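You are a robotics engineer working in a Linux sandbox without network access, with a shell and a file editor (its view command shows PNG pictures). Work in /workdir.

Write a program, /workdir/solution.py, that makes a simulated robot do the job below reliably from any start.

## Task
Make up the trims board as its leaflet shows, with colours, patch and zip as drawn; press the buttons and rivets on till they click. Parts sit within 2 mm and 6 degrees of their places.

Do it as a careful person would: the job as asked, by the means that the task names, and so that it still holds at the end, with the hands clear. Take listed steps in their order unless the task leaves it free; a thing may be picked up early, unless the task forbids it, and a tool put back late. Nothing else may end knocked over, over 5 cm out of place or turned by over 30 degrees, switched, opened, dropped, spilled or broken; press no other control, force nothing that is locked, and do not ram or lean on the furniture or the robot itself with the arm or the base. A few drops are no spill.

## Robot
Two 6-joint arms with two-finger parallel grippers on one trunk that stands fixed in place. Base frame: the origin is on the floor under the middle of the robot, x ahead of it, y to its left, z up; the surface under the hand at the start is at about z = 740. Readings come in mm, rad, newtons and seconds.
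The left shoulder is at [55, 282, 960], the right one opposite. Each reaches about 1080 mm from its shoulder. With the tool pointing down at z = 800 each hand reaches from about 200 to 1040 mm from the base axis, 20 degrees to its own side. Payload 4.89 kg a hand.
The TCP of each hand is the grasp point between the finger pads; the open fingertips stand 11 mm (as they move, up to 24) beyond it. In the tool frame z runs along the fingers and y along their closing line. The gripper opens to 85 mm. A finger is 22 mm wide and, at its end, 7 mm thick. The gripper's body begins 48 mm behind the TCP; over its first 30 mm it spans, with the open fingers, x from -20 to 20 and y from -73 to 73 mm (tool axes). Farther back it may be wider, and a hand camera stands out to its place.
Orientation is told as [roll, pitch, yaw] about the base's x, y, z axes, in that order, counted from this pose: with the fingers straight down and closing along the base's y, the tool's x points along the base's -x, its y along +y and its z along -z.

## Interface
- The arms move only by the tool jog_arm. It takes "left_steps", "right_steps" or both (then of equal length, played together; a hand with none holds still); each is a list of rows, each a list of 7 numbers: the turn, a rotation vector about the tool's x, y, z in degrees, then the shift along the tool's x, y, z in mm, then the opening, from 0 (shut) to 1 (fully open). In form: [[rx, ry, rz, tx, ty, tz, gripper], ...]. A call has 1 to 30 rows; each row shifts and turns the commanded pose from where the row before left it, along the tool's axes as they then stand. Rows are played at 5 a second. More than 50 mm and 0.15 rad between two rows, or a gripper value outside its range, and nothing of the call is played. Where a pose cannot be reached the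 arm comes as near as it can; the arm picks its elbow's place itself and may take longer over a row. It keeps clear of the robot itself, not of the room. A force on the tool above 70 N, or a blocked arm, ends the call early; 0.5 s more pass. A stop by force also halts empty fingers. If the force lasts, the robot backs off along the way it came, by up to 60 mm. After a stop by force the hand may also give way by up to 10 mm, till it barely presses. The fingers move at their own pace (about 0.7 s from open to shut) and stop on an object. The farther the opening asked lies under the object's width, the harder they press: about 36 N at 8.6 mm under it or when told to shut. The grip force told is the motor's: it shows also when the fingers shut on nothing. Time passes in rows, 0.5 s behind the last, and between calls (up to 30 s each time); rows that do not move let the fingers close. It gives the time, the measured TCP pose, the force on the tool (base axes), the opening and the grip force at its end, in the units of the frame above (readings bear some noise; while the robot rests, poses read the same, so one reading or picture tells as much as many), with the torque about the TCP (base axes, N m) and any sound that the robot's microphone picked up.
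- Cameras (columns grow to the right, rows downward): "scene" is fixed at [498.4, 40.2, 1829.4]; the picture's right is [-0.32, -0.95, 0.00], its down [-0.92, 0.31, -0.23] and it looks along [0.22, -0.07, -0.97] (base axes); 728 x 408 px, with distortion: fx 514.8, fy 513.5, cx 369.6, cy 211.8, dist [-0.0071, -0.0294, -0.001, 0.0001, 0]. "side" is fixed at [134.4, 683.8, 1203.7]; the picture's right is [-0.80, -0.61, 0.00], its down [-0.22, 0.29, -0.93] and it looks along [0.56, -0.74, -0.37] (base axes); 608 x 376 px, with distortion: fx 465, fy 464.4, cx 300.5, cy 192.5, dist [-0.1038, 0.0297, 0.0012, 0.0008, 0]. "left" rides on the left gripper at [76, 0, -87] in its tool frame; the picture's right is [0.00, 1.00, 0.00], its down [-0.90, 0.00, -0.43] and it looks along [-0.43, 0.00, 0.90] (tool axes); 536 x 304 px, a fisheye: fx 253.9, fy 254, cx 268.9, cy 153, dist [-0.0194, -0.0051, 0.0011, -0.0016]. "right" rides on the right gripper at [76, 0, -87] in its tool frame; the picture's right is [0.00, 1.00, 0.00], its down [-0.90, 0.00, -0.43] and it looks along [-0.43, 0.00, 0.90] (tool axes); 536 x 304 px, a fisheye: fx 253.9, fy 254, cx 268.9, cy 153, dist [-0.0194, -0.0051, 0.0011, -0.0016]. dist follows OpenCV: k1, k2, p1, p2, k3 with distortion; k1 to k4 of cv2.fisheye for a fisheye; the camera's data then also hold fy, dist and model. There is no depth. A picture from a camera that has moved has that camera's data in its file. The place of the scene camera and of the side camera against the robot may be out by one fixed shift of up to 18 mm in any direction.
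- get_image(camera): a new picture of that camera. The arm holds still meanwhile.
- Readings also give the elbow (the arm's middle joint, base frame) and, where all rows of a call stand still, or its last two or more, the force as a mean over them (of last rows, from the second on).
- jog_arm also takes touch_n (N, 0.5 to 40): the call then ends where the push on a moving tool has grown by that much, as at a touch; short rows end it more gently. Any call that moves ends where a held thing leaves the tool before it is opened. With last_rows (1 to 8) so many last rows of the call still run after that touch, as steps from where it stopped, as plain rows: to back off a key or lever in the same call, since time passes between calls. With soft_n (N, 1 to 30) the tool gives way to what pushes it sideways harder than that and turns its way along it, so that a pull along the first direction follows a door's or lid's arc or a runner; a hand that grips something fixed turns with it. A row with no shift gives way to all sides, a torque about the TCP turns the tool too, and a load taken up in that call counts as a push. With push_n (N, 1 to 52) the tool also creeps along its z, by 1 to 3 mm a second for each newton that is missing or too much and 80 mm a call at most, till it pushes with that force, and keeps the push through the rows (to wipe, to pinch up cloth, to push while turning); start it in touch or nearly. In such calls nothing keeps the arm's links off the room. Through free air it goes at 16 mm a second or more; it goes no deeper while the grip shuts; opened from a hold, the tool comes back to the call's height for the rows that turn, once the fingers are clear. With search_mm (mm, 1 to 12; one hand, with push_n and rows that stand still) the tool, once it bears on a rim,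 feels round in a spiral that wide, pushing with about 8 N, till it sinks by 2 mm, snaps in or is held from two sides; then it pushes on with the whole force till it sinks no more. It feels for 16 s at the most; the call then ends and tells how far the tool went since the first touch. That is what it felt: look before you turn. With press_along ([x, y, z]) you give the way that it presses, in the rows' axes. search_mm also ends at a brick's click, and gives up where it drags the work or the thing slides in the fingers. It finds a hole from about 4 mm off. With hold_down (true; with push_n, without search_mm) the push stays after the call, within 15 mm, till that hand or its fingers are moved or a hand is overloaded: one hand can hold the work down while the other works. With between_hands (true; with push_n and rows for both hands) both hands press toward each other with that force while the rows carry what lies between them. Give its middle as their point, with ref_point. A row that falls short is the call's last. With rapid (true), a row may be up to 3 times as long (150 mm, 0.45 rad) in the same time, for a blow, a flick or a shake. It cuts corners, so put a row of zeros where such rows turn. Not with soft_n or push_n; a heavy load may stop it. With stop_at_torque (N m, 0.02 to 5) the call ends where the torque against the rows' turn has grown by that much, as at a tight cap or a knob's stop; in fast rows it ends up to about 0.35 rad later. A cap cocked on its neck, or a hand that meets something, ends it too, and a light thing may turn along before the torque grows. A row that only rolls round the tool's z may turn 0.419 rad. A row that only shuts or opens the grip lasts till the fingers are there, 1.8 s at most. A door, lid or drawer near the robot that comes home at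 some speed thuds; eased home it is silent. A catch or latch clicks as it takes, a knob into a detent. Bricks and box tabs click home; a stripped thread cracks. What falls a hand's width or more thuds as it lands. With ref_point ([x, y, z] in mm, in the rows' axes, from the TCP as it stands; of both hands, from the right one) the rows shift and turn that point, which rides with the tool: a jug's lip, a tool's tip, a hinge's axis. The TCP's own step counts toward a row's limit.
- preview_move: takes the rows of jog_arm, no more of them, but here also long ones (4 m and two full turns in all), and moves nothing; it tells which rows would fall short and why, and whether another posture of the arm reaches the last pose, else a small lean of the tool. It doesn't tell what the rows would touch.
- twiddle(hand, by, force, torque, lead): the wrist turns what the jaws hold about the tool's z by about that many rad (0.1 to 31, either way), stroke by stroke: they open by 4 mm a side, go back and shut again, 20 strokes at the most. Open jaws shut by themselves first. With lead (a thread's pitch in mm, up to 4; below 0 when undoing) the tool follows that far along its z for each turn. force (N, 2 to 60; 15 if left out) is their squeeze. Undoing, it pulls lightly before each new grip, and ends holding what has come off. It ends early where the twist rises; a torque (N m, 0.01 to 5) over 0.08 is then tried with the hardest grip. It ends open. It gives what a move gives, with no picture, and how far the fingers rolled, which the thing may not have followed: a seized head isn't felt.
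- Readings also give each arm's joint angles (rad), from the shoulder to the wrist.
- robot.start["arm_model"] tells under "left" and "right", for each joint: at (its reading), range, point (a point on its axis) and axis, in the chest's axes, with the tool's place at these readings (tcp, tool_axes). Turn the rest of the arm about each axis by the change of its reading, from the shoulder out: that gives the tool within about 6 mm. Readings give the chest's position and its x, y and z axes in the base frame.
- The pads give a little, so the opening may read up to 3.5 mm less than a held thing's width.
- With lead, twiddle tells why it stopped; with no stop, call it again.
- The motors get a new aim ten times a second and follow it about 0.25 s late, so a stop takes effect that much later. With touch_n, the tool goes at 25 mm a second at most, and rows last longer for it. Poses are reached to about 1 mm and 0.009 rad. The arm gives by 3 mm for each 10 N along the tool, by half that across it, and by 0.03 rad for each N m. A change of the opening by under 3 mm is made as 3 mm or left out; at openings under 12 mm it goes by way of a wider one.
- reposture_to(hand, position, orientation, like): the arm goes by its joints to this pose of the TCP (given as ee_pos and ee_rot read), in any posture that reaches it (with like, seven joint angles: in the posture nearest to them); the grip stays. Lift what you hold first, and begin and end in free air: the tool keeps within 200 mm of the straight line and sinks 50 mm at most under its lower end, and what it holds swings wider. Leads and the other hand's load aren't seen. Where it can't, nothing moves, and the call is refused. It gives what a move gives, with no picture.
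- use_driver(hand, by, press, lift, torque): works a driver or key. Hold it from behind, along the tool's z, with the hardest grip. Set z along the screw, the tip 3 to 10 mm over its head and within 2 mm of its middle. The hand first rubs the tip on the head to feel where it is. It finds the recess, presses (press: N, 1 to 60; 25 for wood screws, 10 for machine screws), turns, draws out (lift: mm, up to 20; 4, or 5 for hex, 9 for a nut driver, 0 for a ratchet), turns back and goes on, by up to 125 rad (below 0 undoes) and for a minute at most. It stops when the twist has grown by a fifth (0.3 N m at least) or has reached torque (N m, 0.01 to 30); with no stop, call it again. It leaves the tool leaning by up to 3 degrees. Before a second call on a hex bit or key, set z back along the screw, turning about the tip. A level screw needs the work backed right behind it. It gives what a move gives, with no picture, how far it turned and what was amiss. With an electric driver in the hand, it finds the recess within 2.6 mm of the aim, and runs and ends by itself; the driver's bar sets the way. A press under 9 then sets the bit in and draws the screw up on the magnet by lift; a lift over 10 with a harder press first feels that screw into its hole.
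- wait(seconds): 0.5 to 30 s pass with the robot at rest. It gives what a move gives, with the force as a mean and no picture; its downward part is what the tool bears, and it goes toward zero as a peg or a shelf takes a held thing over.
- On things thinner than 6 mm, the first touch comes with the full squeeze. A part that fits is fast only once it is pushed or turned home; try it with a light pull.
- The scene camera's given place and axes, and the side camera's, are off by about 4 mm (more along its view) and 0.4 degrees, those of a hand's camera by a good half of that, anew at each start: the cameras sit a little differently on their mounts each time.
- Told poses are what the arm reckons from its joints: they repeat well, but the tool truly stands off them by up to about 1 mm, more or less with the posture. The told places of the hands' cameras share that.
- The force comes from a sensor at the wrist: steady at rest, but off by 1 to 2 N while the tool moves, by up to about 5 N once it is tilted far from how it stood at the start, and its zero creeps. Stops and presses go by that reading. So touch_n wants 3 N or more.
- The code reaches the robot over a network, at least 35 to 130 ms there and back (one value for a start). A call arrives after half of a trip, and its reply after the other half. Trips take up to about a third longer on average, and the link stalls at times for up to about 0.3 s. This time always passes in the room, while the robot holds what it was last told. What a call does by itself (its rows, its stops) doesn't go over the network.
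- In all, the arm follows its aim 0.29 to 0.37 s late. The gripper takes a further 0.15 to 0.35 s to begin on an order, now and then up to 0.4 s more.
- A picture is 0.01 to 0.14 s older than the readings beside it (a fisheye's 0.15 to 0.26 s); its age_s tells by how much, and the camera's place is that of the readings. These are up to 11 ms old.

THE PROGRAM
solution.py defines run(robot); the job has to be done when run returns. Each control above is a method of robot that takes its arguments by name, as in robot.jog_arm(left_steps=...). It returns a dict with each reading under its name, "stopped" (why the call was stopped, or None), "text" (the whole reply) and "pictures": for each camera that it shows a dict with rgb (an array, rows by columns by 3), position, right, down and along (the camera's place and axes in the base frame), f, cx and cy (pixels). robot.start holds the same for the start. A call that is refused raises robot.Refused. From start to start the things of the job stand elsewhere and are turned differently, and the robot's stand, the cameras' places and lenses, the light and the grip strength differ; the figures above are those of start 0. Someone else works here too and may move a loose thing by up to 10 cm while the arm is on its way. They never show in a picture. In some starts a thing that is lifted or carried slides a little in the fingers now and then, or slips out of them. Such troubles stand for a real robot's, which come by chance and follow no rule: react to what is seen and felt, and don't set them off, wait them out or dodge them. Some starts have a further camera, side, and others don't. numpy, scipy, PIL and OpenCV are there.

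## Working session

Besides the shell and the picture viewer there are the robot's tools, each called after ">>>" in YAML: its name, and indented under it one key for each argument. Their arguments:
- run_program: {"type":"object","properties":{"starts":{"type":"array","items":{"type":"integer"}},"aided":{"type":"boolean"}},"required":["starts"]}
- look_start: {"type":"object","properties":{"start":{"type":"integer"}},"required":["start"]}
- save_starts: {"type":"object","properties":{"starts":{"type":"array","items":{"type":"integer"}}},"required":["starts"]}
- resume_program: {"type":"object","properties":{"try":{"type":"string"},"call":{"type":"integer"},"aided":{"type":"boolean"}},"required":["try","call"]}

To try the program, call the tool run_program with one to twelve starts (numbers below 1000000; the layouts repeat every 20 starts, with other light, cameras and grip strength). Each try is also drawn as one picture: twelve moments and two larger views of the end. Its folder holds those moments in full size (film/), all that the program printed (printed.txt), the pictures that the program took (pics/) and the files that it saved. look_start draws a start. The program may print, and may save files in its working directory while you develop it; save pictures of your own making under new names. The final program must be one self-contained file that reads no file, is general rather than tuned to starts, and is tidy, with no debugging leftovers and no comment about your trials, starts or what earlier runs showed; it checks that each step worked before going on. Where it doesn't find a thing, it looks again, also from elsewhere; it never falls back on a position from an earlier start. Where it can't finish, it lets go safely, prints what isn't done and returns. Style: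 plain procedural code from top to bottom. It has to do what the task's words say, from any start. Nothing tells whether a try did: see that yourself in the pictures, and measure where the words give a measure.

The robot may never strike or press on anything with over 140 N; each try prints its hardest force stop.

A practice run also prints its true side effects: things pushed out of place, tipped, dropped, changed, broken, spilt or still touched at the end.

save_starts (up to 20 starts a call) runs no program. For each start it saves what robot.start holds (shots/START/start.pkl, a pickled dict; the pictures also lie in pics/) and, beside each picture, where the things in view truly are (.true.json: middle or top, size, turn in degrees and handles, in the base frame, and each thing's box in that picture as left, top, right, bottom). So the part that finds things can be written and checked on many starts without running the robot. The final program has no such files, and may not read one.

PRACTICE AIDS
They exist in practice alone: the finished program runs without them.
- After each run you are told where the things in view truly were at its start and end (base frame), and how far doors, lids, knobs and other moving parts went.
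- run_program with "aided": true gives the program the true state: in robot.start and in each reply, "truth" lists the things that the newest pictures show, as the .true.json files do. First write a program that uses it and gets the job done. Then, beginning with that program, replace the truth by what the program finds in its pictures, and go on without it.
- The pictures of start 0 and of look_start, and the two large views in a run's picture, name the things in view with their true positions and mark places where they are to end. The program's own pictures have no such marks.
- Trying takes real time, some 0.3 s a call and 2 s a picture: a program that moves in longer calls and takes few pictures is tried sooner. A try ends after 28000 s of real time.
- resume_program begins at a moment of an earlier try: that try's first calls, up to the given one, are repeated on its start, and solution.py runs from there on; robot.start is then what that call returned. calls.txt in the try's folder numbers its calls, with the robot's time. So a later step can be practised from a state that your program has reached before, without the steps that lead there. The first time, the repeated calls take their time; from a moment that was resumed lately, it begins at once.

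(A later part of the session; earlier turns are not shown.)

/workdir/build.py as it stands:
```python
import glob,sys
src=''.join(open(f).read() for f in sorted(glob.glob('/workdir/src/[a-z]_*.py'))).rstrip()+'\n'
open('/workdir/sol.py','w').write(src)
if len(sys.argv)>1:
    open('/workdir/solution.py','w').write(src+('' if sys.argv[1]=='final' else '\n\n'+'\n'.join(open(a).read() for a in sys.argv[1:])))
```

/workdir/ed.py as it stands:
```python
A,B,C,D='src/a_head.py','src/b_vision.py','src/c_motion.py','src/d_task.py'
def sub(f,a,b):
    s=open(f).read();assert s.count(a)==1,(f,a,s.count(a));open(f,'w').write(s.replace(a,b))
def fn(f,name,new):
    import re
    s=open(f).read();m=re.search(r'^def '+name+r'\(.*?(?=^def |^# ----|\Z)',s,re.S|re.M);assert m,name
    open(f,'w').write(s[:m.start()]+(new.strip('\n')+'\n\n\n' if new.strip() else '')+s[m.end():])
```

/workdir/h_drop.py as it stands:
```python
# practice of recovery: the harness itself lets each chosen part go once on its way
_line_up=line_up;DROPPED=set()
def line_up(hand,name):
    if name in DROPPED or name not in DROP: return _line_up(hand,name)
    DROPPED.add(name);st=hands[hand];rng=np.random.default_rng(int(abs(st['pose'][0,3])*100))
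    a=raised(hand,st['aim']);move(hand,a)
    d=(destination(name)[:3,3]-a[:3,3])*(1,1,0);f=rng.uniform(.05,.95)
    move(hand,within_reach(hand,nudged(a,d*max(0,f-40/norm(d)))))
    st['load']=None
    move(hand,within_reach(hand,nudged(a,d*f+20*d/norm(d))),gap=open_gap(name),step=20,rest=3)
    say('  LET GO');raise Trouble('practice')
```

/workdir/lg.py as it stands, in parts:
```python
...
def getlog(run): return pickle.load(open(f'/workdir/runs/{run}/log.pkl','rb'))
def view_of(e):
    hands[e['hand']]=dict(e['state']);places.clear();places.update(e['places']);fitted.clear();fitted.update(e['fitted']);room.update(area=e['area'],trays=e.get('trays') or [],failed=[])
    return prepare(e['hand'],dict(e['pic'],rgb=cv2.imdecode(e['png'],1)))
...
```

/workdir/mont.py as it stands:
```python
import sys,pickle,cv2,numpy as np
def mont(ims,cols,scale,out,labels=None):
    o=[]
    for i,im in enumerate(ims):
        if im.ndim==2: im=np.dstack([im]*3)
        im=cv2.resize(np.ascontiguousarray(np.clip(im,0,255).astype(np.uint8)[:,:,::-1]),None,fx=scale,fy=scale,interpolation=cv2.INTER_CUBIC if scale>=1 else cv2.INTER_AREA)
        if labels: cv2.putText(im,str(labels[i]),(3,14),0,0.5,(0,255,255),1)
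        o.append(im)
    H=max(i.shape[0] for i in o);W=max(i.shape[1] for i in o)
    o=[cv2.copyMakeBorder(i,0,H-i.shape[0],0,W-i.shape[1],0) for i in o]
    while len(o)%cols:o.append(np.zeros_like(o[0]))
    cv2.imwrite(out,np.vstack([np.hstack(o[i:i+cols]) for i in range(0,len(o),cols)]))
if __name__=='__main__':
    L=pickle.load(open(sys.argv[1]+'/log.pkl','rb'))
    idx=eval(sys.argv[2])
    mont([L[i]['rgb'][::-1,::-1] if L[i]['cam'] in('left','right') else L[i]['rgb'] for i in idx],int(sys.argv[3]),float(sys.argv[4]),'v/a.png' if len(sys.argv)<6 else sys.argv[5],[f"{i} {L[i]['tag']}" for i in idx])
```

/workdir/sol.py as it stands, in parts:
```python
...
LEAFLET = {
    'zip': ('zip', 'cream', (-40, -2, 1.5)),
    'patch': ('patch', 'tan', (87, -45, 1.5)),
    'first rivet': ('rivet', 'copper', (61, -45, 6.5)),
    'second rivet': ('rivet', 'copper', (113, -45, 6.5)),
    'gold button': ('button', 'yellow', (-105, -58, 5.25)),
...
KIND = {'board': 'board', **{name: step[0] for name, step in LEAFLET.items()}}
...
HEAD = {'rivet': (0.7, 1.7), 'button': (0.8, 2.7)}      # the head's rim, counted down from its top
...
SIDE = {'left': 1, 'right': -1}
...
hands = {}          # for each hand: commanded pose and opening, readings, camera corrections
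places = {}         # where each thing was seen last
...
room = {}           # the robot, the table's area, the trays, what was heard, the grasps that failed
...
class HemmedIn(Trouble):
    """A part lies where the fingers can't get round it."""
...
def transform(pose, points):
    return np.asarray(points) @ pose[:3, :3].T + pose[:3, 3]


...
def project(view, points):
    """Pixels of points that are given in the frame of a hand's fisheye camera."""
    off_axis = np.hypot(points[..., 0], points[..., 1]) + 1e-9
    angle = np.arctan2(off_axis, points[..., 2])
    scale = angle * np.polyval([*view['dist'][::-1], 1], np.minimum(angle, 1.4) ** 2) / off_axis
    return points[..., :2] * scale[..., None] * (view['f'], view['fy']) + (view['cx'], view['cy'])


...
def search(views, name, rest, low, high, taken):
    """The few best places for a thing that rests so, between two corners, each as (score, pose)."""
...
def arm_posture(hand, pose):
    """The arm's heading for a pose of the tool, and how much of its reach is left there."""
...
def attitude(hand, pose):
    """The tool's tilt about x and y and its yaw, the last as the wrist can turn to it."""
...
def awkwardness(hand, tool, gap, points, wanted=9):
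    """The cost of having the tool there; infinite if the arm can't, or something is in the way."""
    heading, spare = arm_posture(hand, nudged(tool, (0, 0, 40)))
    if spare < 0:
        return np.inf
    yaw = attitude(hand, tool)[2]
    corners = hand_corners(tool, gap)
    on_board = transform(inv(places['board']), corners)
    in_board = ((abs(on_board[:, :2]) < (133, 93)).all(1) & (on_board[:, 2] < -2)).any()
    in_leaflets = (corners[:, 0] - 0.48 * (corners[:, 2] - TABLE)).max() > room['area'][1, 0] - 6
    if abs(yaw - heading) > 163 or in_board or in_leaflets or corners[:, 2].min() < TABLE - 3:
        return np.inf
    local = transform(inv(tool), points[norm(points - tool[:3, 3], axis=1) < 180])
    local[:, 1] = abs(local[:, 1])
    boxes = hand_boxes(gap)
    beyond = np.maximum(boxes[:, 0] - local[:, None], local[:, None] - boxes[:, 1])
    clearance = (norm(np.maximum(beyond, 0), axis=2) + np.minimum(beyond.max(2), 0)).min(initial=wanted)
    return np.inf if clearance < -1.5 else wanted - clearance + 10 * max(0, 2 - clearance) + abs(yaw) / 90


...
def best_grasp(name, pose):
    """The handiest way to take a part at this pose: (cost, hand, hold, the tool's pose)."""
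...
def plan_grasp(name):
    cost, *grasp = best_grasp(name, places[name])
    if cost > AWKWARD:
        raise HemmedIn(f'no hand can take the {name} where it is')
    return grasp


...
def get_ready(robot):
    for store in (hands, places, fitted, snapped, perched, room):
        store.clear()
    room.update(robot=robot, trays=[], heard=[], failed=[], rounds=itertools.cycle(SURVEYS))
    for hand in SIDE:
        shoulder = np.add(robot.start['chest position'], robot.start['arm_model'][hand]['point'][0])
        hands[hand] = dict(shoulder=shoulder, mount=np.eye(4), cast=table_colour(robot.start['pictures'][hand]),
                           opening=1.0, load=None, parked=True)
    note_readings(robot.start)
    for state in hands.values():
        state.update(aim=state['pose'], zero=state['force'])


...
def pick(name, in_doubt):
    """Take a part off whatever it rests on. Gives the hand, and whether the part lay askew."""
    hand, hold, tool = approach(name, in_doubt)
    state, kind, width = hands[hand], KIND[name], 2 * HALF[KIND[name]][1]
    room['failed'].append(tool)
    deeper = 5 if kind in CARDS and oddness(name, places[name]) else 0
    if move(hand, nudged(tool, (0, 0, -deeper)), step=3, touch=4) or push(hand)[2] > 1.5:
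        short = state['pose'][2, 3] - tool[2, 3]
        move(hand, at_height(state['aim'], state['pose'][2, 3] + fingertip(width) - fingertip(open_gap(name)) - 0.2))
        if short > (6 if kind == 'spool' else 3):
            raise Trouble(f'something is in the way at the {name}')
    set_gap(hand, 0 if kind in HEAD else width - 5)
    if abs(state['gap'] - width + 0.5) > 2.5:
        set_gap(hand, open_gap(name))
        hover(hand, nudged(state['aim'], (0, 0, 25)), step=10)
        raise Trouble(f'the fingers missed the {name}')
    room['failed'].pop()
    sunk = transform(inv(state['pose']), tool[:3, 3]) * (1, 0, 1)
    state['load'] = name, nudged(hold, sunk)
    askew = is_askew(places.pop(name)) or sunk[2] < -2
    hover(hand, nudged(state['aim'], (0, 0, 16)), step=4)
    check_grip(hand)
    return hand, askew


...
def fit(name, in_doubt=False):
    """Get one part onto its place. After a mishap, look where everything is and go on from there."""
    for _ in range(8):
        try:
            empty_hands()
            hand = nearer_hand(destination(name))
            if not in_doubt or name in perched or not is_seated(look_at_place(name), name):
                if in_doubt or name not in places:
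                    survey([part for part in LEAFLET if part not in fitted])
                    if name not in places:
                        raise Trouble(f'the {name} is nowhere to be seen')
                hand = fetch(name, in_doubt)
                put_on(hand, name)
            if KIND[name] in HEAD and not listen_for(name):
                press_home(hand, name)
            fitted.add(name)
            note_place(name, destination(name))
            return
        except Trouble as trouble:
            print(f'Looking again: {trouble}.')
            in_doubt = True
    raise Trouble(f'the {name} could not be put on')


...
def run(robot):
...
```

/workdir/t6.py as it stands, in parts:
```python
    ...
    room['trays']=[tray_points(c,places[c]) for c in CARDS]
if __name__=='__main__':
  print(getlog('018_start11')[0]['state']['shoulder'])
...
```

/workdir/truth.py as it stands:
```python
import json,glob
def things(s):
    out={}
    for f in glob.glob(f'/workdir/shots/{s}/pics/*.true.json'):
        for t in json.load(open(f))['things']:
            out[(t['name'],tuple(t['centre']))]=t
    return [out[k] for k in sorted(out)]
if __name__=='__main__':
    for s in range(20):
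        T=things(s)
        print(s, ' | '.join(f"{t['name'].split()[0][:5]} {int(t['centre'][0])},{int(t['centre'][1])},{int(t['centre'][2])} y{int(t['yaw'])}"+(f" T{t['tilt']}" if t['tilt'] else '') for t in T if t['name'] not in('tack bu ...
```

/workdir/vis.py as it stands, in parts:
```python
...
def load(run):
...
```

```bash
cd /workdir && cat > t18.py <<'E'
from lg import *
import collections
O=pickle.load(open('runs/021_start11/reach.pkl','rb'))
c=collections.Counter(re.sub(r'[-\d.]+','N',o[4])[:200] for o in O)
for k,v in c.most_common(8): print(v,k)
rows=[]
for h,lean,T,sh,t in O:
    hands[h]=dict(shoulder=sh);hd,sp=arm_posture(h,T);w=T[:3,3]-242*T[:3,2]
    rows.append((806-sp,lean,hd*SIDE[h],w[0],w[1]*SIDE[h],w[2],norm((w-sh)[:2]),attitude(h,T)[2]-hd,'short' in t or 'out of' in t or 'REF' in t,t))
pickle.dump(rows,open('reach2.pkl','wb'))
E
python3 t18.py
```

```text
756 every row is in reach
12 right hand would fall short: row N (row N: the arm would meet the robot's body; short by N mm and N rad; no clear posture reaches the last pose from here; it does with the tool turned by [N, N, N] rad
9 left hand would fall short: row N, N (row N: the arm would meet the robot's body; short by N mm and N rad; no clear posture reaches the last pose from here; it does with the tool turned by [N, N, N] r
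6 left hand would fall short: row N (row N: the arm would meet the robot's body; short by N mm and N rad; no clear posture reaches the last pose from here; it does with the tool turned by [N, N, N] rad 
5 left hand would fall short: row N, N (row N: the arm would meet the robot's body; short by N mm and N rad; another posture of the arm reaches the last pose)
4 right hand would fall short: row N, N (row N: the arm would meet the robot's body; short by N mm and N rad; no clear posture reaches the last pose from here; it does with the tool turned by [N, N, N] 
3 left hand would fall short: row N, N, N, N (row N: the arm would meet the robot's body; short by N mm and N rad; no clear posture reaches the last pose from here; it does with the tool turned by [N, N
3 right hand would fall short: row N, N (row N: the arm would meet the robot's body; short by N mm and N rad; another posture of the arm reaches the last pose)
```

```bash
cd /workdir && python3 - <<'E'
import pickle,numpy as np,re
R=pickle.load(open('reach2.pkl','rb'))
R.sort(key=lambda r:r[6])
n=0
for r in R:
    if r[8] or r[6]<300 : 
        n+=1
        if r[6]>225: print('span %4.0f lean %3d hd %4.0f wrist %4.0f %4.0f %4.0f rad %4.0f yaw %4.0f'%r[:8],'BAD' if r[8] else '', (re.search(r'row \d+: ([^;]*)',r[9]) or [0,''])[1][:40])
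print(n)
E
```

```text
span   89 lean -25 hd   43 wrist  284  447 1009 rad  226 yaw   38 BAD the arm would meet the robot's body
span  189 lean  65 hd   55 wrist  279  499  865 rad  233 yaw -110 BAD the arm would meet the robot's body
span   98 lean -38 hd   48 wrist  287  473  954 rad  233 yaw  -73 BAD the arm would meet the robot's body
span   97 lean -25 hd   49 wrist  287  478  982 rad  235 yaw  -97 BAD the arm would meet the robot's body
span  128 lean  72 hd   33 wrist  294  411  925 rad  235 yaw   99 BAD the arm would meet the robot's body
span  166 lean -25 hd   47 wrist  291  471 1119 rad  236 yaw   55  
span  245 lean  72 hd  -43 wrist  113  188  865 rad  238 yaw  140 BAD the arm would meet the robot's body
span  170 lean  65 hd   -1 wrist  255  281  952 rad  239 yaw  136 BAD the arm would meet the robot's body
span  104 lean -38 hd   59 wrist  278  524  981 rad  242 yaw   90 BAD the arm would meet the robot's body
span  128 lean -38 hd  -10 wrist  239  252 1041 rad  245 yaw   14 BAD the arm would meet the robot's body
span  173 lean  72 hd   80 wrist  229  602  838 rad  249 yaw   39  
span  139 lean -38 hd  -17 wrist  225  229  981 rad  253 yaw   20 BAD the arm would meet the robot's body
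span  159 lean -38 hd   49 wrist  302  494 1041 rad  253 yaw -110  
span  211 lean -25 hd   43 wrist  309  471 1119 rad  254 yaw -111  
span  120 lean -25 hd   54 wrist  297  517  982 rad  256 yaw  -85 BAD the arm would meet the robot's body
span  122 lean -38 hd   33 wrist  318  430  954 rad  259 yaw  -96 BAD the arm would meet the robot's body
span  158 lean  65 hd   64 wrist  279  560  892 rad  261 yaw   58  
span  144 lean  32 hd  -16 wrist  245  228  995 rad  267 yaw  153 BAD the arm would meet the robot's body
span  141 lean -25 hd    2 wrist  297  293  982 rad  269 yaw   37 BAD the arm would meet the robot's body
span  160 lean -38 hd    4 wrist  303  302  981 rad  271 yaw   16  
span  177 lean -25 hd   50 wrist  314  517 1069 rad  272 yaw   93  
span  164 lean -25 hd   -3 wrist  293  274 1069 rad  275 yaw  -21  
span  208 lean  65 hd  -48 wrist  124  152  952 rad  276 yaw -136  
span  148 lean   0 hd   39 wrist  332  467 1005 rad  276 yaw   56  
span  232 lean   0 hd   25 wrist  337  399 1142 rad  278 yaw  -38  
span  168 lean -38 hd  -33 wrist  193  173 1041 rad  280 yaw  -11  
span  168 lean  32 hd   48 wrist  326  514 1055 rad  283 yaw -113  
span  184 lean -38 hd    1 wrist  313  291 1091 rad  284 yaw   16  
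span  174 lean -38 hd  -16 wrist  265  220  981 rad  287 yaw   32  
span  167 lean -25 hd   25 wrist  351  407 1009 rad  291 yaw  -18  
span  174 lean   0 hd   20 wrist  349  383 1032 rad  291 yaw -113  
span  185 lean -25 hd   17 wrist  347  367 1069 rad  293 yaw   62  
span  165 lean  32 hd   -0 wrist  321  284  995 rad  295 yaw  106  
span  238 lean  72 hd   -8 wrist  305  251  975 rad  297 yaw  138  
span  209 lean  65 hd  -34 wrist  221  149  865 rad  315 yaw   91 BAD the arm would meet the robot's body
span  257 lean  65 hd  -28 wrist  267  160  892 rad  333 yaw  110 BAD the arm would meet the robot's body
span  245 lean  72 hd  -44 wrist  191  105  865 rad  341 yaw  -94 BAD the arm would meet the robot's body
span  312 lean  65 hd  -43 wrist  204  102  892 rad  349 yaw -142 BAD the arm would meet the robot's body
span  275 lean  65 hd  -33 wrist  262  132  865 rad  351 yaw  104 BAD the arm would meet the robot's body
span  322 lean  72 hd  -39 wrist  233  103  925 rad  361 yaw -139 BAD the arm would meet the robot's body
span  255 lean  72 hd  -39 wrist  246   94  925 rad  376 yaw  -85 BAD the arm would meet the robot's body
span  282 lean  65 hd  -48 wrist  213   51  892 rad  399 yaw  -87 BAD the arm would meet the robot's body
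span  289 lean  72 hd  -60 wrist  136   26  975 rad  401 yaw  -99 BAD the arm would meet the robot's body
span  403 lean  72 hd  -50 wrist  211   32  865 rad  417 yaw -142 BAD the arm would meet the robot's body
span  360 lean  72 hd  -56 wrist  190  -15  925 rad  454 yaw -102 BAD the arm would meet the robot's body
span  395 lean  72 hd  -64 wrist  148  -64  865 rad  492 yaw   95 BAD the arm would meet the robot's body
span  397 lean  65 hd  -64 wrist  153  -81  892 rad  510 yaw   87 BAD the arm would meet the robot's body
span  407 lean  65 hd  -31 wrist  413   49 1002 rad  513 yaw  104 BAD the arm would meet the robot's body
span  424 lean  65 hd  -25 wrist  477   79 1002 rad  539 yaw  -90 BAD the arm would meet the robot's body
span  465 lean  65 hd  -50 wrist  307  -89  952 rad  566 yaw  104 BAD the arm would meet the robot's body
span  460 lean  72 hd  -25 wrist  505   67  925 rad  568 yaw  -95 BAD the arm would meet the robot's body
span  482 lean  72 hd  -63 wrist  193 -138  865 rad  574 yaw   97 BAD the arm would meet the robot's body
span  464 lean  65 hd  -19 wrist  547  113 1002 rad  576 yaw  -98 BAD the arm would meet the robot's body
span  480 lean  72 hd  -63 wrist  197 -143  865 rad  580 yaw  -94 BAD the arm would meet the robot's body
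span  504 lean  65 hd   -8 wrist  622  205  865 rad  602 yaw   97 BAD the arm would meet the robot's body
span  550 lean  72 hd  -47 wrist  405 -139  865 rad  657 yaw   88 BAD the arm would meet the robot's body
66
```

```bash
cd /workdir && python3 - <<'E'
from ed import *
sub(C,"    if spare < 0:\n        return np.inf","    if not 0 <= spare < 635:\n        return np.inf")
sub(C,'''        raise HemmedIn(f'no hand can take the {name} where it is')
    return grasp''','''        raise HemmedIn(f'no hand can take the {name} where it is')
    room['trying'] = [tool]
    return hand, hold, tool''')
sub(C,"    cost, *grasp = best_grasp(name, places[name])","    cost, hand, hold, tool = best_grasp(name, places[name])")
sub(D,"    room['failed'].append(tool)\n","")
sub(D,"    room['failed'].pop()\n","    room['trying'] = []\n")
sub(D,"heard=[], failed=[],","heard=[], trying=[], failed=[],")
sub(D,'''            print(f'Looking again: {trouble}.')
''','''            print(f'Looking again: {trouble}.')
            room.update(failed=room['failed'] + room['trying'], trying=[])
''')
E
cat > h_which.py <<'E'
DROP={n for n in LEAFLET if KIND[n] in HEAD}
_fit=fit
def fit(name,*a,**k):
    if KIND[name]!='spool': _fit(name,*a,**k)
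E
python3 build.py harness.py h_which.py h_drop.py; python3 t6.py | tail -5
```

```text
15 |ye lying L-25 r0 d21 c0 |wh lying L-25 r0 d21 c1 1.8s
16 |zip r L24 c1>3 |ye lying L-25 r0 d21 c0 2.2s
17 |ye lying L-25 r-0 d21 c1 |gr lying L-25 r0 d21 c1 2.1s
18 |ye lying L-25 r-0 d21 c0 |gr lying L-25 r0 d21 c1 2.1s
19 |ye lying L-25 r0 d21 c0 |wh lying L-25 r0 d21 c0 1.5s
```

>>> run_program:
  starts: [1,16,7]
  aided: true

```text
start 1: the program ran to its end; ended at 1419 s after 715 calls; force stops 0; side effects: none; picture: runs/022_start1/film.png
truly, at the start (base frame, mm): trims board middle [800.0, -133.0, 761.0], turned 152.0 degrees; sample spool middle [899.0, -493.0, 775.0], turned 139.0 degrees; sample spool middle [941.0, -368.0, 775.0], turned 141.0 degrees; sample spool middle [782.0, -450.0, 775.0], turned 46.0 degrees; waist patch middle [831.0, 107.0, 758.0], turned -91.0 degrees; zip card middle [832.0, -412.0, 761.0], turned -88.0 degrees; tack button middle [926.0, 130.0, 761.0], turned -91.0 degrees; tack button middle [928.0, 230.0, 761.0], turned -91.0 degrees; tack button middle [925.0, 80.0, 761.0], turned -91.0 degrees; tack button middle [927.0, 180.0, 761.0], turned -91.0 degrees; patch rivet middle [833.0, 232.0, 759.0], turned -91.0 degrees; patch rivet middle [832.0, 187.0, 759.0], turned -91.0 degrees; button board middle [872.0, 156.0, 749.0], turned -91.0 degrees; spool board middle [877.0, -411.0, 750.0], turned -88.0 degrees
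truly, at the end (base frame, mm): trims board middle [799.0, -133.0, 761.0], turned 152.0 degrees; sample spool middle [899.0, -493.0, 775.0], turned 139.0 degrees; sample spool middle [941.0, -368.0, 775.0], turned 141.0 degrees; sample spool middle [782.0, -450.0, 775.0], turned 46.0 degrees; waist patch middle [743.0, -53.0, 755.0], turned 152.0 degrees; zip card middle [836.0, -149.0, 758.0], turned 152.0 degrees; tack button middle [919.0, -131.0, 759.0], turned 81.0 degrees; tack button middle [882.0, -111.0, 759.0], turned 137.0 degrees; tack button middle [845.0, -92.0, 759.0], turned -98.0 degrees; tack button middle [808.0, -72.0, 759.0], turned -55.0 degrees; patch rivet middle [766.0, -65.0, 761.0], turned 21.0 degrees; patch rivet middle [720.0, -41.0, 761.0], turned 44.0 degrees
Looking again: practice.
Looking again: the fingers missed the second rivet.
Looking again: practice.
Looking again: practice.
Looking again: practice.
Looking again: practice.
Looking again: practice.
Not done: yellow spool, white spool, green spool

start 16: the program ran to its end; ended at 1276 s after 597 calls; force stops 0; side effects: none; picture: runs/022_start16/film.png
truly, at the start (base frame, mm): trims board middle [660.0, -22.0, 761.0], turned -107.0 degrees; sample spool middle [587.0, -302.0, 755.0], turned -85.0 degrees; sample spool middle [733.0, -292.0, 775.0], turned -50.0 degrees; sample spool middle [820.0, -305.0, 775.0], turned 18.0 degrees; waist patch middle [665.0, 224.0, 758.0], turned -87.0 degrees; zip card middle [679.0, -306.0, 761.0], turned -85.0 degrees; tack button middle [758.0, 254.0, 761.0], turned -87.0 degrees; tack button middle [753.0, 354.0, 761.0], turned -87.0 degrees; tack button middle [761.0, 204.0, 761.0], turned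 -87.0 degrees; tack button middle [756.0, 304.0, 761.0], turned -87.0 degrees; patch rivet middle [658.0, 349.0, 759.0], turned -87.0 degrees; patch rivet middle [660.0, 304.0, 759.0], turned -87.0 degrees; button board middle [702.0, 276.0, 749.0], turned -87.0 degrees; spool board middle [724.0, -302.0, 750.0], turned -85.0 degrees; tension bar leaflet middle [954.0, 195.0, 873.0], turned -90.0 degrees; trims board leaflet middle [954.0, -245.0, 873.0], turned -90.0 degrees
truly, at the end (base frame, mm): trims board middle [660.0, -22.0, 761.0], turned -107.0 degrees; sample spool middle [587.0, -302.0, 755.0], turned -85.0 degrees; sample spool middle [733.0, -292.0, 775.0], turned -50.0 degrees; sample spool middle [820.0, -305.0, 775.0], turned 18.0 degrees; waist patch middle [592.0, -92.0, 755.0], turned -107.0 degrees; zip card middle [670.0, 16.0, 758.0], turned -107.0 degrees; tack button middle [636.0, 96.0, 759.0], turned -98.0 degrees; tack button middle [593.0, 87.0, 749.0], turned 136.0 degrees; tack button middle [761.0, 204.0, 761.0], turned -87.0 degrees; tack button middle [756.0, 304.0, 761.0], turned -87.0 degrees; patch rivet middle [599.0, -67.0, 761.0], turned 136.0 degrees; patch rivet middle [584.0, -117.0, 761.0], turned 79.0 degrees; button board middle [702.0, 276.0, 749.0], turned -87.0 degrees; spool board middle [724.0, -302.0, 750.0], turned -85.0 degrees
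Looking again: practice.
Looking again: practice.
Looking again: the second rivet does not show in its place.
Looking again: practice.
Looking again: practice.
Looking again: the silver button stands too high.
Looking again: the fingers missed the silver button.
Looking again: the silver button did not click.
Looking again: the silver button stands too high.
Looking again: the left hand lost its part.
Looking again: the silver button is not where it was.
Looking again: the silver button is not where it was.
Stopped: the silver button could not be put on.
Not done: silver button, black button, red button, yellow spool, white spool, green spool

start 7: the program ran to its end; ended at 1911 s after 930 calls; force stops 0; side effects: none; picture: runs/022_start7/film.png
truly, at the start (base frame, mm): trims board middle [708.0, -64.0, 761.0], turned -13.0 degrees; sample spool middle [865.0, -492.0, 755.0], turned 4.0 degrees; sample spool middle [871.0, -369.0, 775.0], turned -176.0 degrees; sample spool middle [760.0, -218.0, 755.0], turned 166.0 degrees; waist patch middle [778.0, 138.0, 758.0], turned -94.0 degrees; zip card middle [785.0, -350.0, 761.0], turned -90.0 degrees; tack button middle [875.0, 156.0, 761.0], turned -94.0 degrees; tack button middle [882.0, 256.0, 761.0], turned -94.0 degrees; tack button middle [871.0, 106.0, 761.0], turned -94.0 degrees; tack button middle [878.0, 206.0, 761.0], turned -94.0 degrees; patch rivet middle [787.0, 262.0, 759.0], turned -94.0 degrees; patch rivet middle [784.0, 217.0, 759.0], turned -94.0 degrees; spool board middle [830.0, -350.0, 750.0], turned -90.0 degrees; button board middle [821.0, 185.0, 749.0], turned -94.0 degrees
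truly, at the end (base frame, mm): trims board middle [712.0, -62.0, 761.0], turned -6.0 degrees; sample spool middle [865.0, -492.0, 755.0], turned 4.0 degrees; sample spool middle [871.0, -369.0, 775.0], turned -176.0 degrees; sample spool middle [760.0, -218.0, 755.0], turned 166.0 degrees; waist patch middle [794.0, -117.0, 755.0], turned -6.0 degrees; zip card middle [673.0, -60.0, 758.0], turned -7.0 degrees; tack button middle [601.0, -108.0, 759.0], turned 54.0 degrees; tack button middle [643.0, -113.0, 759.0], turned 111.0 degrees; tack button middle [685.0, -117.0, 759.0], turned -91.0 degrees; tack button middle [727.0, -122.0, 759.0], turned -137.0 degrees; patch rivet middle [768.0, -114.0, 761.0], turned -162.0 degrees; patch rivet middle [819.0, -119.0, 761.0], turned 41.0 degrees
Looking again: practice.
Looking again: the second rivet is not where it was.
Looking again: practice.
Looking again: the right hand lost its part.
Looking again: the fingers missed the second rivet.
Looking again: the right hand lost its part.
Looking again: the right hand lost its part.
Looking again: practice.
Looking again: practice.
Looking again: practice.
Looking again: practice.
Not done: yellow spool, white spool, green spool
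```

```bash
cd /workdir; for s in 16; do echo "--- $s"; cut -c1-170 runs/022_start$s/dev.txt | grep -v "press z"; done
```

```text
--- 16
  55.4 == zip
  95.5   approach pic 15 right [ 1.  0. 95.] true-est [-0.4  0.   2.5] z 761.0 tilt 0
 122.1    new place zip card [670.0, 16.0, 758.0] -107.0 0
 122.1 == patch
 138.8   approach pic 20 left [  0.   0. -87.] true-est [ 0.3  1.1 -0.5] z 758.0 tilt 0
 150.4   load pic 21 slip [-1.4  0.3 -0. ] [ 0.   0.2 -0.1] sh 1.00 true-est [-0.1  0.7  0.1] z 831.0 tilt 0
 166.3    new place waist patch [591.0, -92.0, 755.0] -107.0 0
 166.3 == first rivet
 180.6   approach pic 25 left [ 0.  0. -0.] true-est [-0.6  0.2 -0.5] z 759.0 tilt 0
 192.1   LET GO
 199.7    new place patch rivet [623.0, 144.0, 743.0] 105.0 180
 255.3   approach pic 36 left [ 0.  0. -0.] true-est [-0.   0.3 -0.5] z 759.0 tilt 0
 284.3    new place patch rivet [599.0, -67.0, 762.0] 136.0 0
 299.9 == second rivet
 323.6   approach pic 44 left [34. -6. 80.] true-est [ 0.6  0.2 -0.5] z 743.0 tilt 180
 348.0   set down second rivet [518.4 190.2 743.5]
 354.7    new place patch rivet [517.0, 198.0, 743.0] -176.0 0
 359.1   nearby moved 7.9 pic 47 true-est [ 0.4  0.1 -0.5] z 743.0 tilt 0 zz 1.00
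 369.2   approach pic 48 left [ 0.  0. -0.] true-est [ 0.3  0.  -0.5] z 743.0 tilt 0
 380.3   LET GO
 387.6    new place patch rivet [531.0, 140.0, 743.0] -164.0 0
 455.7   approach pic 63 left [ 0.  0. -0.] true-est [ 0.2 -0.5 -0.5] z 743.0 tilt 0
 483.7    new place patch rivet [584.0, -117.0, 762.0] 79.0 0
 483.7   NOT seated second rivet sh 0.73 pic 66
 483.7 TROUBLE check_place the second rivet does not show in its place pic 66
 513.6 == gold button
 529.4   approach pic 72 left [0. 0. 0.] true-est [-0.3  0.4 -0.2] z 761.0 tilt 0
 540.5   LET GO
 542.2    new place tack button [697.0, 157.0, 747.0] 161.0 49
 605.7   approach pic 83 left [-3.  2. 60.] true-est [-0.1 -0.3  0.1] z 747.0 tilt 49
 629.9   set down gold button [558.3 170.3 745.2]
 634.8    new place tack button [557.0, 170.0, 745.0] 170.0 0
 648.5   approach pic 87 left [0. 0. 0.] true-est [-0.1 -0.3 -0.2] z 745.0 tilt 0
 675.6    new place tack button [636.0, 95.0, 761.0] -98.0 0
 691.1 == silver button
 704.2   approach pic 93 left [0. 0. 0.] true-est [ 0.1  0.3 -0.2] z 761.0 tilt 0
 715.6   LET GO
 718.0    new place tack button [705.0, 180.0, 753.0] 155.0 180
 737.2 survey pic 100 ['silver button off 4']
 783.6   nearby moved 5.2 pic 104 true-est [-5.   0.3  7.8] z 753.0 tilt 180 zz -1.00
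 793.8   approach pic 104 left [0. 0. 0.] true-est [0.3 0.6 3.8] z 753.0 tilt 180
 811.0   load pic 106 slip [-1.4  0.   0. ] [0. 0. 0.] sh 0.32 true-est [-0.8  2.   4.4] z 781.0 tilt 180
 822.0    new place tack button [620.0, 58.0, 764.0] -96.0 148
 822.0   check pic 107 [ 1.   0.5 -1.2] [0. 0. 0.] sh 0.42 true-est [-3.   3.   4.8] z 764.0 tilt 148
 826.7     ['press_home', 'move'] ['stopped in row 7 (left hand): the force on the tool changed ']
 828.2 TROUBLE press_home the silver button stands too high pic 107
 855.1 survey pic 115 ['silver button off 5']
 923.1   approach pic 119 left [-14.  -8. -60.] true-est [-1.   2.1  3.1] z 764.0 tilt 148
 927.2   gap 15.1 tip z 758.7 F [-1.5  0.4  2.2]
 929.0   gap 32.0 tip z 758.7 F [-0.6  0.2  0. ]
 930.9 TROUBLE pick the fingers missed the silver button pic 119
 935.4    new place tack button [617.0, 56.0, 763.0] -91.0 155
 947.2 survey pic 123 ['silver button off 4']
 980.5   approach pic 127 left [ 0.  0. 20.] true-est [-0.   0.3  3.8] z 763.0 tilt 155
 995.6   load pic 129 slip [0. 0. 0.] [0. 0. 0.] sh 0.21 true-est [-0.1  0.1  4.1] z 781.0 tilt 155
1006.8    new place tack button [627.0, 59.0, 763.0] -74.0 151
1006.8   check pic 130 [ 0.1  0.5 -1.2] [0. 0. 0.] sh 0.42 true-est [4.2 3.6 3.8] z 763.0 tilt 151
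1026.0 TROUBLE press_home the silver button did not click pic 130
1042.5     ['press_home', 'move'] ['stopped in row 7 (left hand): the force on the tool changed ']
1044.0 TROUBLE press_home the silver button stands too high pic 133
1059.1 survey pic 137 ['silver button off 4']
1104.7   nearby moved 4.9 pic 141 true-est [-1.4 -1.9  3.8] z 763.0 tilt 152 zz -1.00
1118.8   approach pic 141 left [-11.  11.  45.] true-est [2.2 1.5 2.1] z 763.0 tilt 152
1126.4     ['set_down', 'move'] ['stopped in row 2 (left hand): the held thing left the tool; ']
1126.4 TROUBLE move the left hand lost its part pic 141
1129.3    new place tack button [593.0, 87.0, 749.0] 136.0 75
1196.3 survey pic 153 ['silver button off 50']
1219.0 TROUBLE find_nearby the silver button is not where it was pic 156
1237.4 survey pic 160 ['silver button off 6']
1268.6 TROUBLE find_nearby the silver button is not where it was pic 163
1268.6 TROUBLE fit the silver button could not be put on pic 163
1275.5 END cpu 342 pics 164 ['black button', 'green spool', 'red button', 'silver button', 'white spool', 'yellow spool']
```

```bash
cd /workdir && for s in 1 7; do echo "--- $s"; cut -c1-150 runs/022_start$s/dev.txt | grep -v "press z" | sed 's/new place //; s/true-est//; s/  */ /g'; done
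```

```text
--- 1
 56.2 == zip
 82.9 approach pic 15 right [ 0. 0. 92.] [ 0.5 -0.2 2.5] z 761.0 tilt 0
 110.4 zip card [836.0, -149.0, 758.0] 152.0 0
 110.4 == patch
 126.9 approach pic 20 left [ 0. 0. 90.] [ 0.5 -0. -0.5] z 758.0 tilt 0
 155.1 waist patch [743.0, -52.0, 755.0] 152.0 0
 155.1 == first rivet
 167.4 approach pic 25 left [ 0. 0. -0.] [ 0.1 0.3 -0.5] z 759.0 tilt 0
 177.9 LET GO
 186.1 patch rivet [821.0, 133.0, 754.0] -121.0 61
 252.3 approach pic 36 left [ 0. 0. -0.] [ 0.4 0.2 -0.5] z 759.0 tilt 0
 280.3 patch rivet [766.0, -65.0, 762.0] 21.0 0
 294.6 == second rivet
 317.2 approach pic 44 left [ 0. 0. -60.] [0.5 2.3 0.3] z 754.0 tilt 61
 321.3 gap 6.8 tip z 752.6 F [-0.2 0. 0.2]
 323.0 gap 26.4 tip z 752.9 F [-0.2 0.1 0.3]
 325.0 TROUBLE pick the fingers missed the second rivet pic 44
 333.6 tack button [937.0, 126.0, 761.0] -92.0 0
 333.6 tack button [941.0, 226.0, 761.0] -92.0 0
 333.6 tack button [935.0, 76.0, 761.0] -93.0 0
 333.6 tack button [939.0, 176.0, 761.0] -92.0 0
 333.6 patch rivet [826.0, 139.0, 751.0] -133.0 0
 414.5 approach pic 59 left [ 0. 0. 90.] [-0.3 0.6 -0.5] z 751.0 tilt 0
 425.2 LET GO
 433.6 patch rivet [787.0, 110.0, 751.0] -15.0 180
 454.4 survey pic 66 ['second rivet off 8']
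 481.8 approach pic 70 left [ 0. -35. -0.] [-0.3 -0.2 -0.5] z 751.0 tilt 180
 485.9 gap 13.2 tip z 747.9 F [-0.1 0. 3.1]
 507.5 set down second rivet [691.4 119.2 743.5]
 513.8 tack button [937.0, 123.0, 761.0] -91.0 0
 513.8 tack button [940.0, 223.0, 761.0] -91.0 0
 513.8 tack button [936.0, 73.0, 761.0] -92.0 0
 513.8 tack button [938.0, 173.0, 761.0] -91.0 0
 513.8 patch rivet [693.0, 128.0, 743.0] -78.0 0
 518.1 nearby moved 8.4 pic 73 [ 0.7 0.4 -0.5] z 743.0 tilt 0 zz 1.00
 527.7 approach pic 74 left [0. 0. 0.] [ 0.5 0.3 -0.5] z 743.0 tilt 0
 544.9 load pic 76 slip [0. 0. 0.] [0. 0. 0.] sh 0.33 [0.1 0.7 0.3] z 775.0 tilt 0
 555.6 patch rivet [720.0, -41.0, 762.0] 44.0 0
 571.3 == gold button
 587.9 approach pic 80 left [-28. -16. 120.] [-0.2 0.2 -3.3] z 761.0 tilt 0
 598.5 LET GO
 608.6 tack button [929.0, 110.0, 753.0] 125.0 180
 712.2 approach pic 99 left [-34. -6. -80.] [ 0.1 0.6 -0.2] z 753.0 tilt 180
 739.1 set down gold button [692.5 139.9 745.2]
 745.6 tack button [690.0, 157.0, 747.0] 67.0 49
 749.9 nearby moved 17.3 pic 102 [-0.3 0. 0.1] z 747.0 tilt 49 zz 0.66
 762.9 approach pic 103 left [-27. -7. -76.] [-0.4 0.2 0.1] z 747.0 tilt 49
 785.8 set down gold button [691.7 159.9 745.2]
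 790.7 tack button [692.0, 160.0, 745.0] 79.0 0
 811.9 approach pic 107 right [0. 0. 0.] [ 0.1 -0.1 -0.2] z 745.0 tilt 0
 828.0 load pic 109 slip [0. 0. 0.] [0. 0. 0.] sh 0.15 [-0.5 -0.3 0.3] z 776.0 tilt 1
 838.9 tack button [919.0, -130.0, 761.0] 81.0 0
 856.1 == silver button
 873.7 approach pic 113 left [ -3. -16. -10.] [-0.1 0.4 -0.2] z 761.0 tilt 0
 884.7 LET GO
 893.8 tack button [928.0, 149.0, 753.0] -85.0 0
 946.2 approach pic 124 left [ 23. -8. -110.] [ 0.1 0.2 -0.2] z 753.0 tilt 0
 978.8 tack button [882.0, -111.0, 761.0] 137.0 0
 994.3 == black button
1008.0 approach pic 130 left [ -3. -8. -20.] [-0.1 0.1 -0.2] z 761.0 tilt 0
1018.7 LET GO
1027.9 tack button [898.0, 8.0, 747.0] -95.0 49
1048.6 survey pic 137 ['white spool off 28']
1093.1 approach pic 141 left [ 19. -21. 43.] [0.4 0.1 0.1] z 747.0 tilt 49
1116.0 set down black button [711.4 59.8 745.2]
1119.9 tack button [711.0, 61.0, 745.0] -108.0 0
1141.8 approach pic 145 right [0. 0. 3.] [ 0.4 0.6 -0.2] z 745.0 tilt 0
1156.8 load pic 147 slip [0. 0. 0.] [0. 0. 0.] sh 0.00 [ 0.2 -0.2 0.5] z 776.0 tilt 1
1167.4 tack button [845.0, -92.0, 761.0] -98.0 0
1183.2 == red button
1200.6 approach pic 151 left [ -6. -5. 130.] [-0.3 -0.1 -0.2] z 761.0 tilt 0
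1212.1 LET GO
1221.5 tack button [865.0, 39.0, 747.0] -61.0 49
1289.0 nearby moved 10.4 pic 166 [ 0.1 11.1 -7.9] z 747.0 tilt 49 zz 0.66
1295.0 approach pic 166 right [28. -2. 86.] [0.6 0.5 0.1] z 747.0 tilt 49
1318.0 set down red button [692.2 39.5 745.2]
1327.2 tack button [692.0, 40.0, 745.0] -72.0 0
1340.8 approach pic 170 left [ 0. 0. -5.] [-0.4 0.4 -0.2] z 745.0 tilt 0
1366.7 tack button [808.0, -72.0, 761.0] -55.0 0
1418.8 END cpu 234 pics 187 ['green spool', 'white spool', 'yellow spool']
--- 7
 58.1 == zip
 90.3 approach pic 15 right [ 0. 0. 90.] [0.2 0. 2.5] z 761.0 tilt 0
 117.7 zip card [668.0, -58.0, 758.0] -13.0 0
 117.7 == patch
 138.2 approach pic 20 left [ 0. 0. -94.] [ 0.3 0.7 -0.5] z 758.0 tilt 0
 166.8 waist patch [782.0, -128.0, 755.0] -13.0 0
 166.8 == first rivet
 179.5 approach pic 25 left [ 0. 0. -0.] [ 0.5 -0.3 -0.5] z 759.0 tilt 0
 191.5 LET GO
 200.4 patch rivet [765.0, 27.0, 746.0] -90.0 61
 266.4 approach pic 36 left [ 0. 0. 10.] [ 0.4 -0.2 -0.5] z 759.0 tilt 0
 283.1 load pic 38 slip [0. 0. 0.] [0. 0. 0.] sh 0.29 [-0.1 0. -0.5] z 777.0 tilt 0
 294.1 patch rivet [758.0, -122.0, 762.0] -147.0 0
 310.3 == second rivet
 315.8 TROUBLE find_nearby the second rivet is not where it was pic 41
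 404.9 TROUBLE approach no hand can take the second rivet where it is pic 56
 418.7 ['slide_free', 'move'] ['stopped in row 11 (left hand): the force on the tool changed']
 423.6 SLID [765. 27.5 745.7] [782. 36.9 745.7]
 428.0 patch rivet [770.0, 32.0, 743.0] -113.0 0
 432.6 nearby moved 13.3 pic 59 [ 0.4 0. -0.5] z 743.0 tilt 0 zz 1.00
 451.3 approach pic 60 right [ 0. 0. 80.] [ 0.4 -0.2 -0.5] z 743.0 tilt 0
 462.7 LET GO
 466.3 patch rivet [786.0, -35.0, 757.0] -106.0 0
 551.6 survey pic 79 ['second rivet off 6']
 566.8 nearby moved 5.2 pic 82 [ 0. -0.7 -4.5] z 761.0 tilt 0 zz -1.00
 576.2 approach pic 83 right [ 0. -35. -0.] [-0. -0.6 -4.5] z 761.0 tilt 0
 586.4 ['set_down', 'move'] ['stopped in row 6 (right hand): the held thing left the tool;']
 586.4 TROUBLE move the right hand lost its part pic 83
 590.2 trims board [707.0, -61.0, 761.0] -9.0 0
 590.2 waist patch [785.0, -120.0, 755.0] -9.0 0
 590.2 patch rivet [760.0, -115.0, 761.0] -154.0 0
 590.2 patch rivet [825.0, -75.0, 760.0] -83.0 65
 594.9 board False [0. 0.] 0.00 sh 0.34
 686.3 approach pic 101 right [ 0. 0. 50.] [ 0.5 1.2 -0.6] z 760.0 tilt 65
 690.7 gap 6.8 tip z 760.1 F [-0.1 -0.1 1.1]
 692.3 gap 26.5 tip z 760.4 F [ 0.1 -0.2 0.4]
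 694.3 TROUBLE pick the fingers missed the second rivet pic 101
 775.9 survey pic 116 ['second rivet off 4']
 797.1 approach pic 120 right [-12. -33. -20.] [ 0.3 -0.2 -4.4] z 761.0 tilt 0
 807.2 ['set_down', 'move'] ['stopped in row 8 (right hand): the held thing left the tool;']
 807.2 TROUBLE move the right hand lost its part pic 120
 811.7 trims board [700.0, -66.0, 761.0] -10.0 0
 811.7 waist patch [777.0, -126.0, 755.0] -10.0 0
 811.7 zip card [660.0, -61.0, 758.0] -10.0 0
 811.7 patch rivet [752.0, -121.0, 761.0] -162.0 0
 811.7 patch rivet [778.0, -45.0, 760.0] 144.0 61
 816.3 board False [0. 0.] 0.00 sh 0.36
 920.5 survey pic 142 ['second rivet off 4']
 944.6 approach pic 146 right [ 0. -35. 0.] [-0.3 -1. -4.1] z 761.0 tilt 0
 953.3 ['set_down', 'move'] ['stopped in row 1 (right hand): the held thing left the tool;']
 953.3 TROUBLE move the right hand lost its part pic 146
 955.7 trims board [713.0, -63.0, 761.0] -6.0 0
 955.7 waist patch [794.0, -117.0, 755.0] -6.0 0
 955.7 zip card [673.0, -60.0, 758.0] -7.0 0
 955.7 patch rivet [768.0, -114.0, 761.0] -162.0 0
 955.7 patch rivet [677.0, -23.0, 757.0] 137.0 0
 960.3 board False [0. 0.] 0.00 sh 0.09
1072.9 approach pic 168 right [ 0. 0. 80.] [ 0. -0.3 -0.5] z 757.0 tilt 0
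1100.7 patch rivet [819.0, -119.0, 762.0] 41.0 0
1120.6 == gold button
1137.9 approach pic 174 left [ 0. 0. -0.] [ 0.1 0.2 -0.2] z 761.0 tilt 0
1149.2 LET GO
1157.3 tack button [831.0, 136.0, 753.0] 80.0 180
1217.9 approach pic 185 left [ 0. -35. -0.] [ 0.7 -0.1 -0.2] z 753.0 tilt 180
1244.6 set down gold button [642. 129.2 745.2]
1251.2 tack button [642.0, 139.0, 745.0] -160.0 0
1255.8 nearby moved 9.7 pic 188 [-0.1 0.1 -0.2] z 745.0 tilt 0 zz 1.00
1265.8 approach pic 189 left [0. 0. 0.] [-0.1 -0. -0.2] z 745.0 tilt 0
1283.9 load pic 191 slip [-0. 0. 0.] [0. 0. 0.] sh 0.19 [-0.3 0.2 0.3] z 776.0 tilt 0
1295.3 tack button [602.0, -108.0, 761.0] 54.0 0
1295.3 check pic 192 [ 0.4 -0. -1.2] [0. 0. 0.] sh 0.62 [ 0.8 -0.4 1.8] z 761.0 tilt 0
1318.0 check pic 193 [ 0.1 -0.2 0. ] [0. 0. 0.] sh 0.62 [-0.2 -0.3 -0.2] z 759.0 tilt 0
1318.0 == silver button
1332.4 approach pic 195 left [ 0. 0. -0.] [ 0.4 0.5 -0.2] z 761.0 tilt 0
1344.2 LET GO
1352.1 tack button [833.0, 179.0, 753.0] 34.0 180
1412.3 nearby moved 14.4 pic 206 [-14.6 0.5 7.8] z 753.0 tilt 180 zz -1.00
1422.4 approach pic 206 left [ 0. -35. -0.] [-0. 0.1 -0.2] z 753.0 tilt 180
1449.0 set down silver button [662.5 249. 745.2]
1455.8 tack button [661.0, 258.0, 745.0] -103.0 0
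1460.6 nearby moved 9.4 pic 209 [ 0.1 -0.3 -0.2] z 745.0 tilt 0 zz 1.00
1473.8 approach pic 210 left [ 0. 0. -0.] [ 0.1 -0.3 -0.2] z 745.0 tilt 0
1492.1 load pic 212 slip [-0. 0. 0.] [0. 0. 0.] sh 0.04 [0.6 0.5 0.6] z 778.0 tilt 0
1503.7 tack button [643.0, -112.0, 761.0] 111.0 0
1503.7 check pic 213 [ 0.6 -0.2 -1.2] [0. 0. 0.] sh 0.67 [0.1 0.2 1.8] z 761.0 tilt 0
1526.5 check pic 214 [ 0.2 -0.2 -0. ] [0. 0. 0.] sh 0.60 [-0.2 -0.7 -0.2] z 759.0 tilt 0
1526.5 == black button
1541.1 approach pic 216 left [0. 0. 0.] [-0.2 -0. -0.2] z 761.0 tilt 0
1552.3 LET GO
1560.8 tack button [833.0, 67.0, 747.0] -119.0 49
1629.8 nearby moved 7.8 pic 231 [ 1.3 -7.6 -6.2] z 747.0 tilt 49 zz 1.00
1634.3 approach pic 231 left [ -4. -0. -84.] [ 0.5 -0.1 0.1] z 747.0 tilt 49
1661.9 set down black button [642.5 110.5 745.2]
1667.8 tack button [643.0, 110.0, 745.0] 57.0 0
1681.7 approach pic 235 left [0. 0. 1.] [ 0.6 -0.3 -0.2] z 745.0 tilt 0
1711.4 tack button [685.0, -118.0, 761.0] -91.0 0
1732.5 == red button
1746.7 approach pic 241 left [0. 0. 0.] [-0.2 0.2 -0.2] z 761.0 tilt 0
1759.2 LET GO
1768.1 tack button [748.0, -73.0, 762.0] -101.0 0
1788.9 survey pic 248 ['red button off 3']
1816.6 approach pic 252 right [0. 0. 0.] [ 0. -1. -0.7] z 762.0 tilt 0
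1843.5 tack button [727.0, -122.0, 761.0] -137.0 0
1885.2 board True [ 0.4 -0.3] 0.08 sh 0.83
1910.8 END cpu 433 pics 269 ['green spool', 'white spool', 'yellow spool']
```

```bash
cd /workdir && cat show.py && rm -f v/a.png && cat > t19.py <<'E'
from lg import *
def crop(run,i,c,half=30,k=4):
    L=getlog(run);v=view_of(L[i]);uv=project(v,transform(inv(v['camera']),np.array(c,float)))
    im=cv2.getRectSubPix(v['rgb'],(2*half+1,)*2,tuple(map(float,uv)));im=cv2.resize(im,None,fx=k,fy=k,interpolation=cv2.INTER_CUBIC)[::-1,::-1].copy()
    cv2.putText(im,f'{run[-2:]}:{i}',(3,14),0,.5,(0,255,0),1);return im
if __name__=='__main__':
    rows=[[crop('022_start16',i,(705,180,753)) for i in (101,102,103,104)]+[crop('022_start16',93,(753,354,761))],
      [crop('022_start1',i,(821,133,754)) for i in (41,42,43,44)]+[crop('022_start16',66,(584,-117,762))],
      [crop('022_start7',i,(825,-75,760)) for i in (98,99,100,101)]+[crop('022_start16',44,(623,144,743))],
      [crop('022_start16',107,(620,58,764)),crop('022_start16',119,(620,58,764)),crop('022_start16',154,(593,87,749)),crop('022_start7',185,(831,136,753)),crop('022_start7',189,(642,139,745))]]
    cv2.imwrite('v/a.png',np.vstack([np.hstack(r) for r in rows])[...,::-1])
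E
python3 t19.py
```

```text
from lg import *
# usage: show.py cols half k run:i,i ...
ims=[];lab=[];cols,half,k=map(int,sys.argv[1:4])
for a in sys.argv[4:]:
    run,idx=a.split(':');L=getlog(run.replace('_','_start'))
    for i in map(int,idx.split(',')):
        e=L[i];v=view_of(e);n=e['name']
        v['rgb']=(255*(v['rgb']/255)**.75).astype(np.uint8)
        if half==0: ims.append(cv2.resize(v['rgb'][::-1,::-1],None,fx=k,fy=k));lab.append(f'{run} {i}');continue
        est=destination(n) if 'check_place' in e['stack'] else places[n] if n in places else v['tool']@e['state']['load'][1]
        ims.append(draw(v,n,est,half,k));lab.append(f'{run} {i}')
mont(ims,cols,1,'v/a.png',lab)
```

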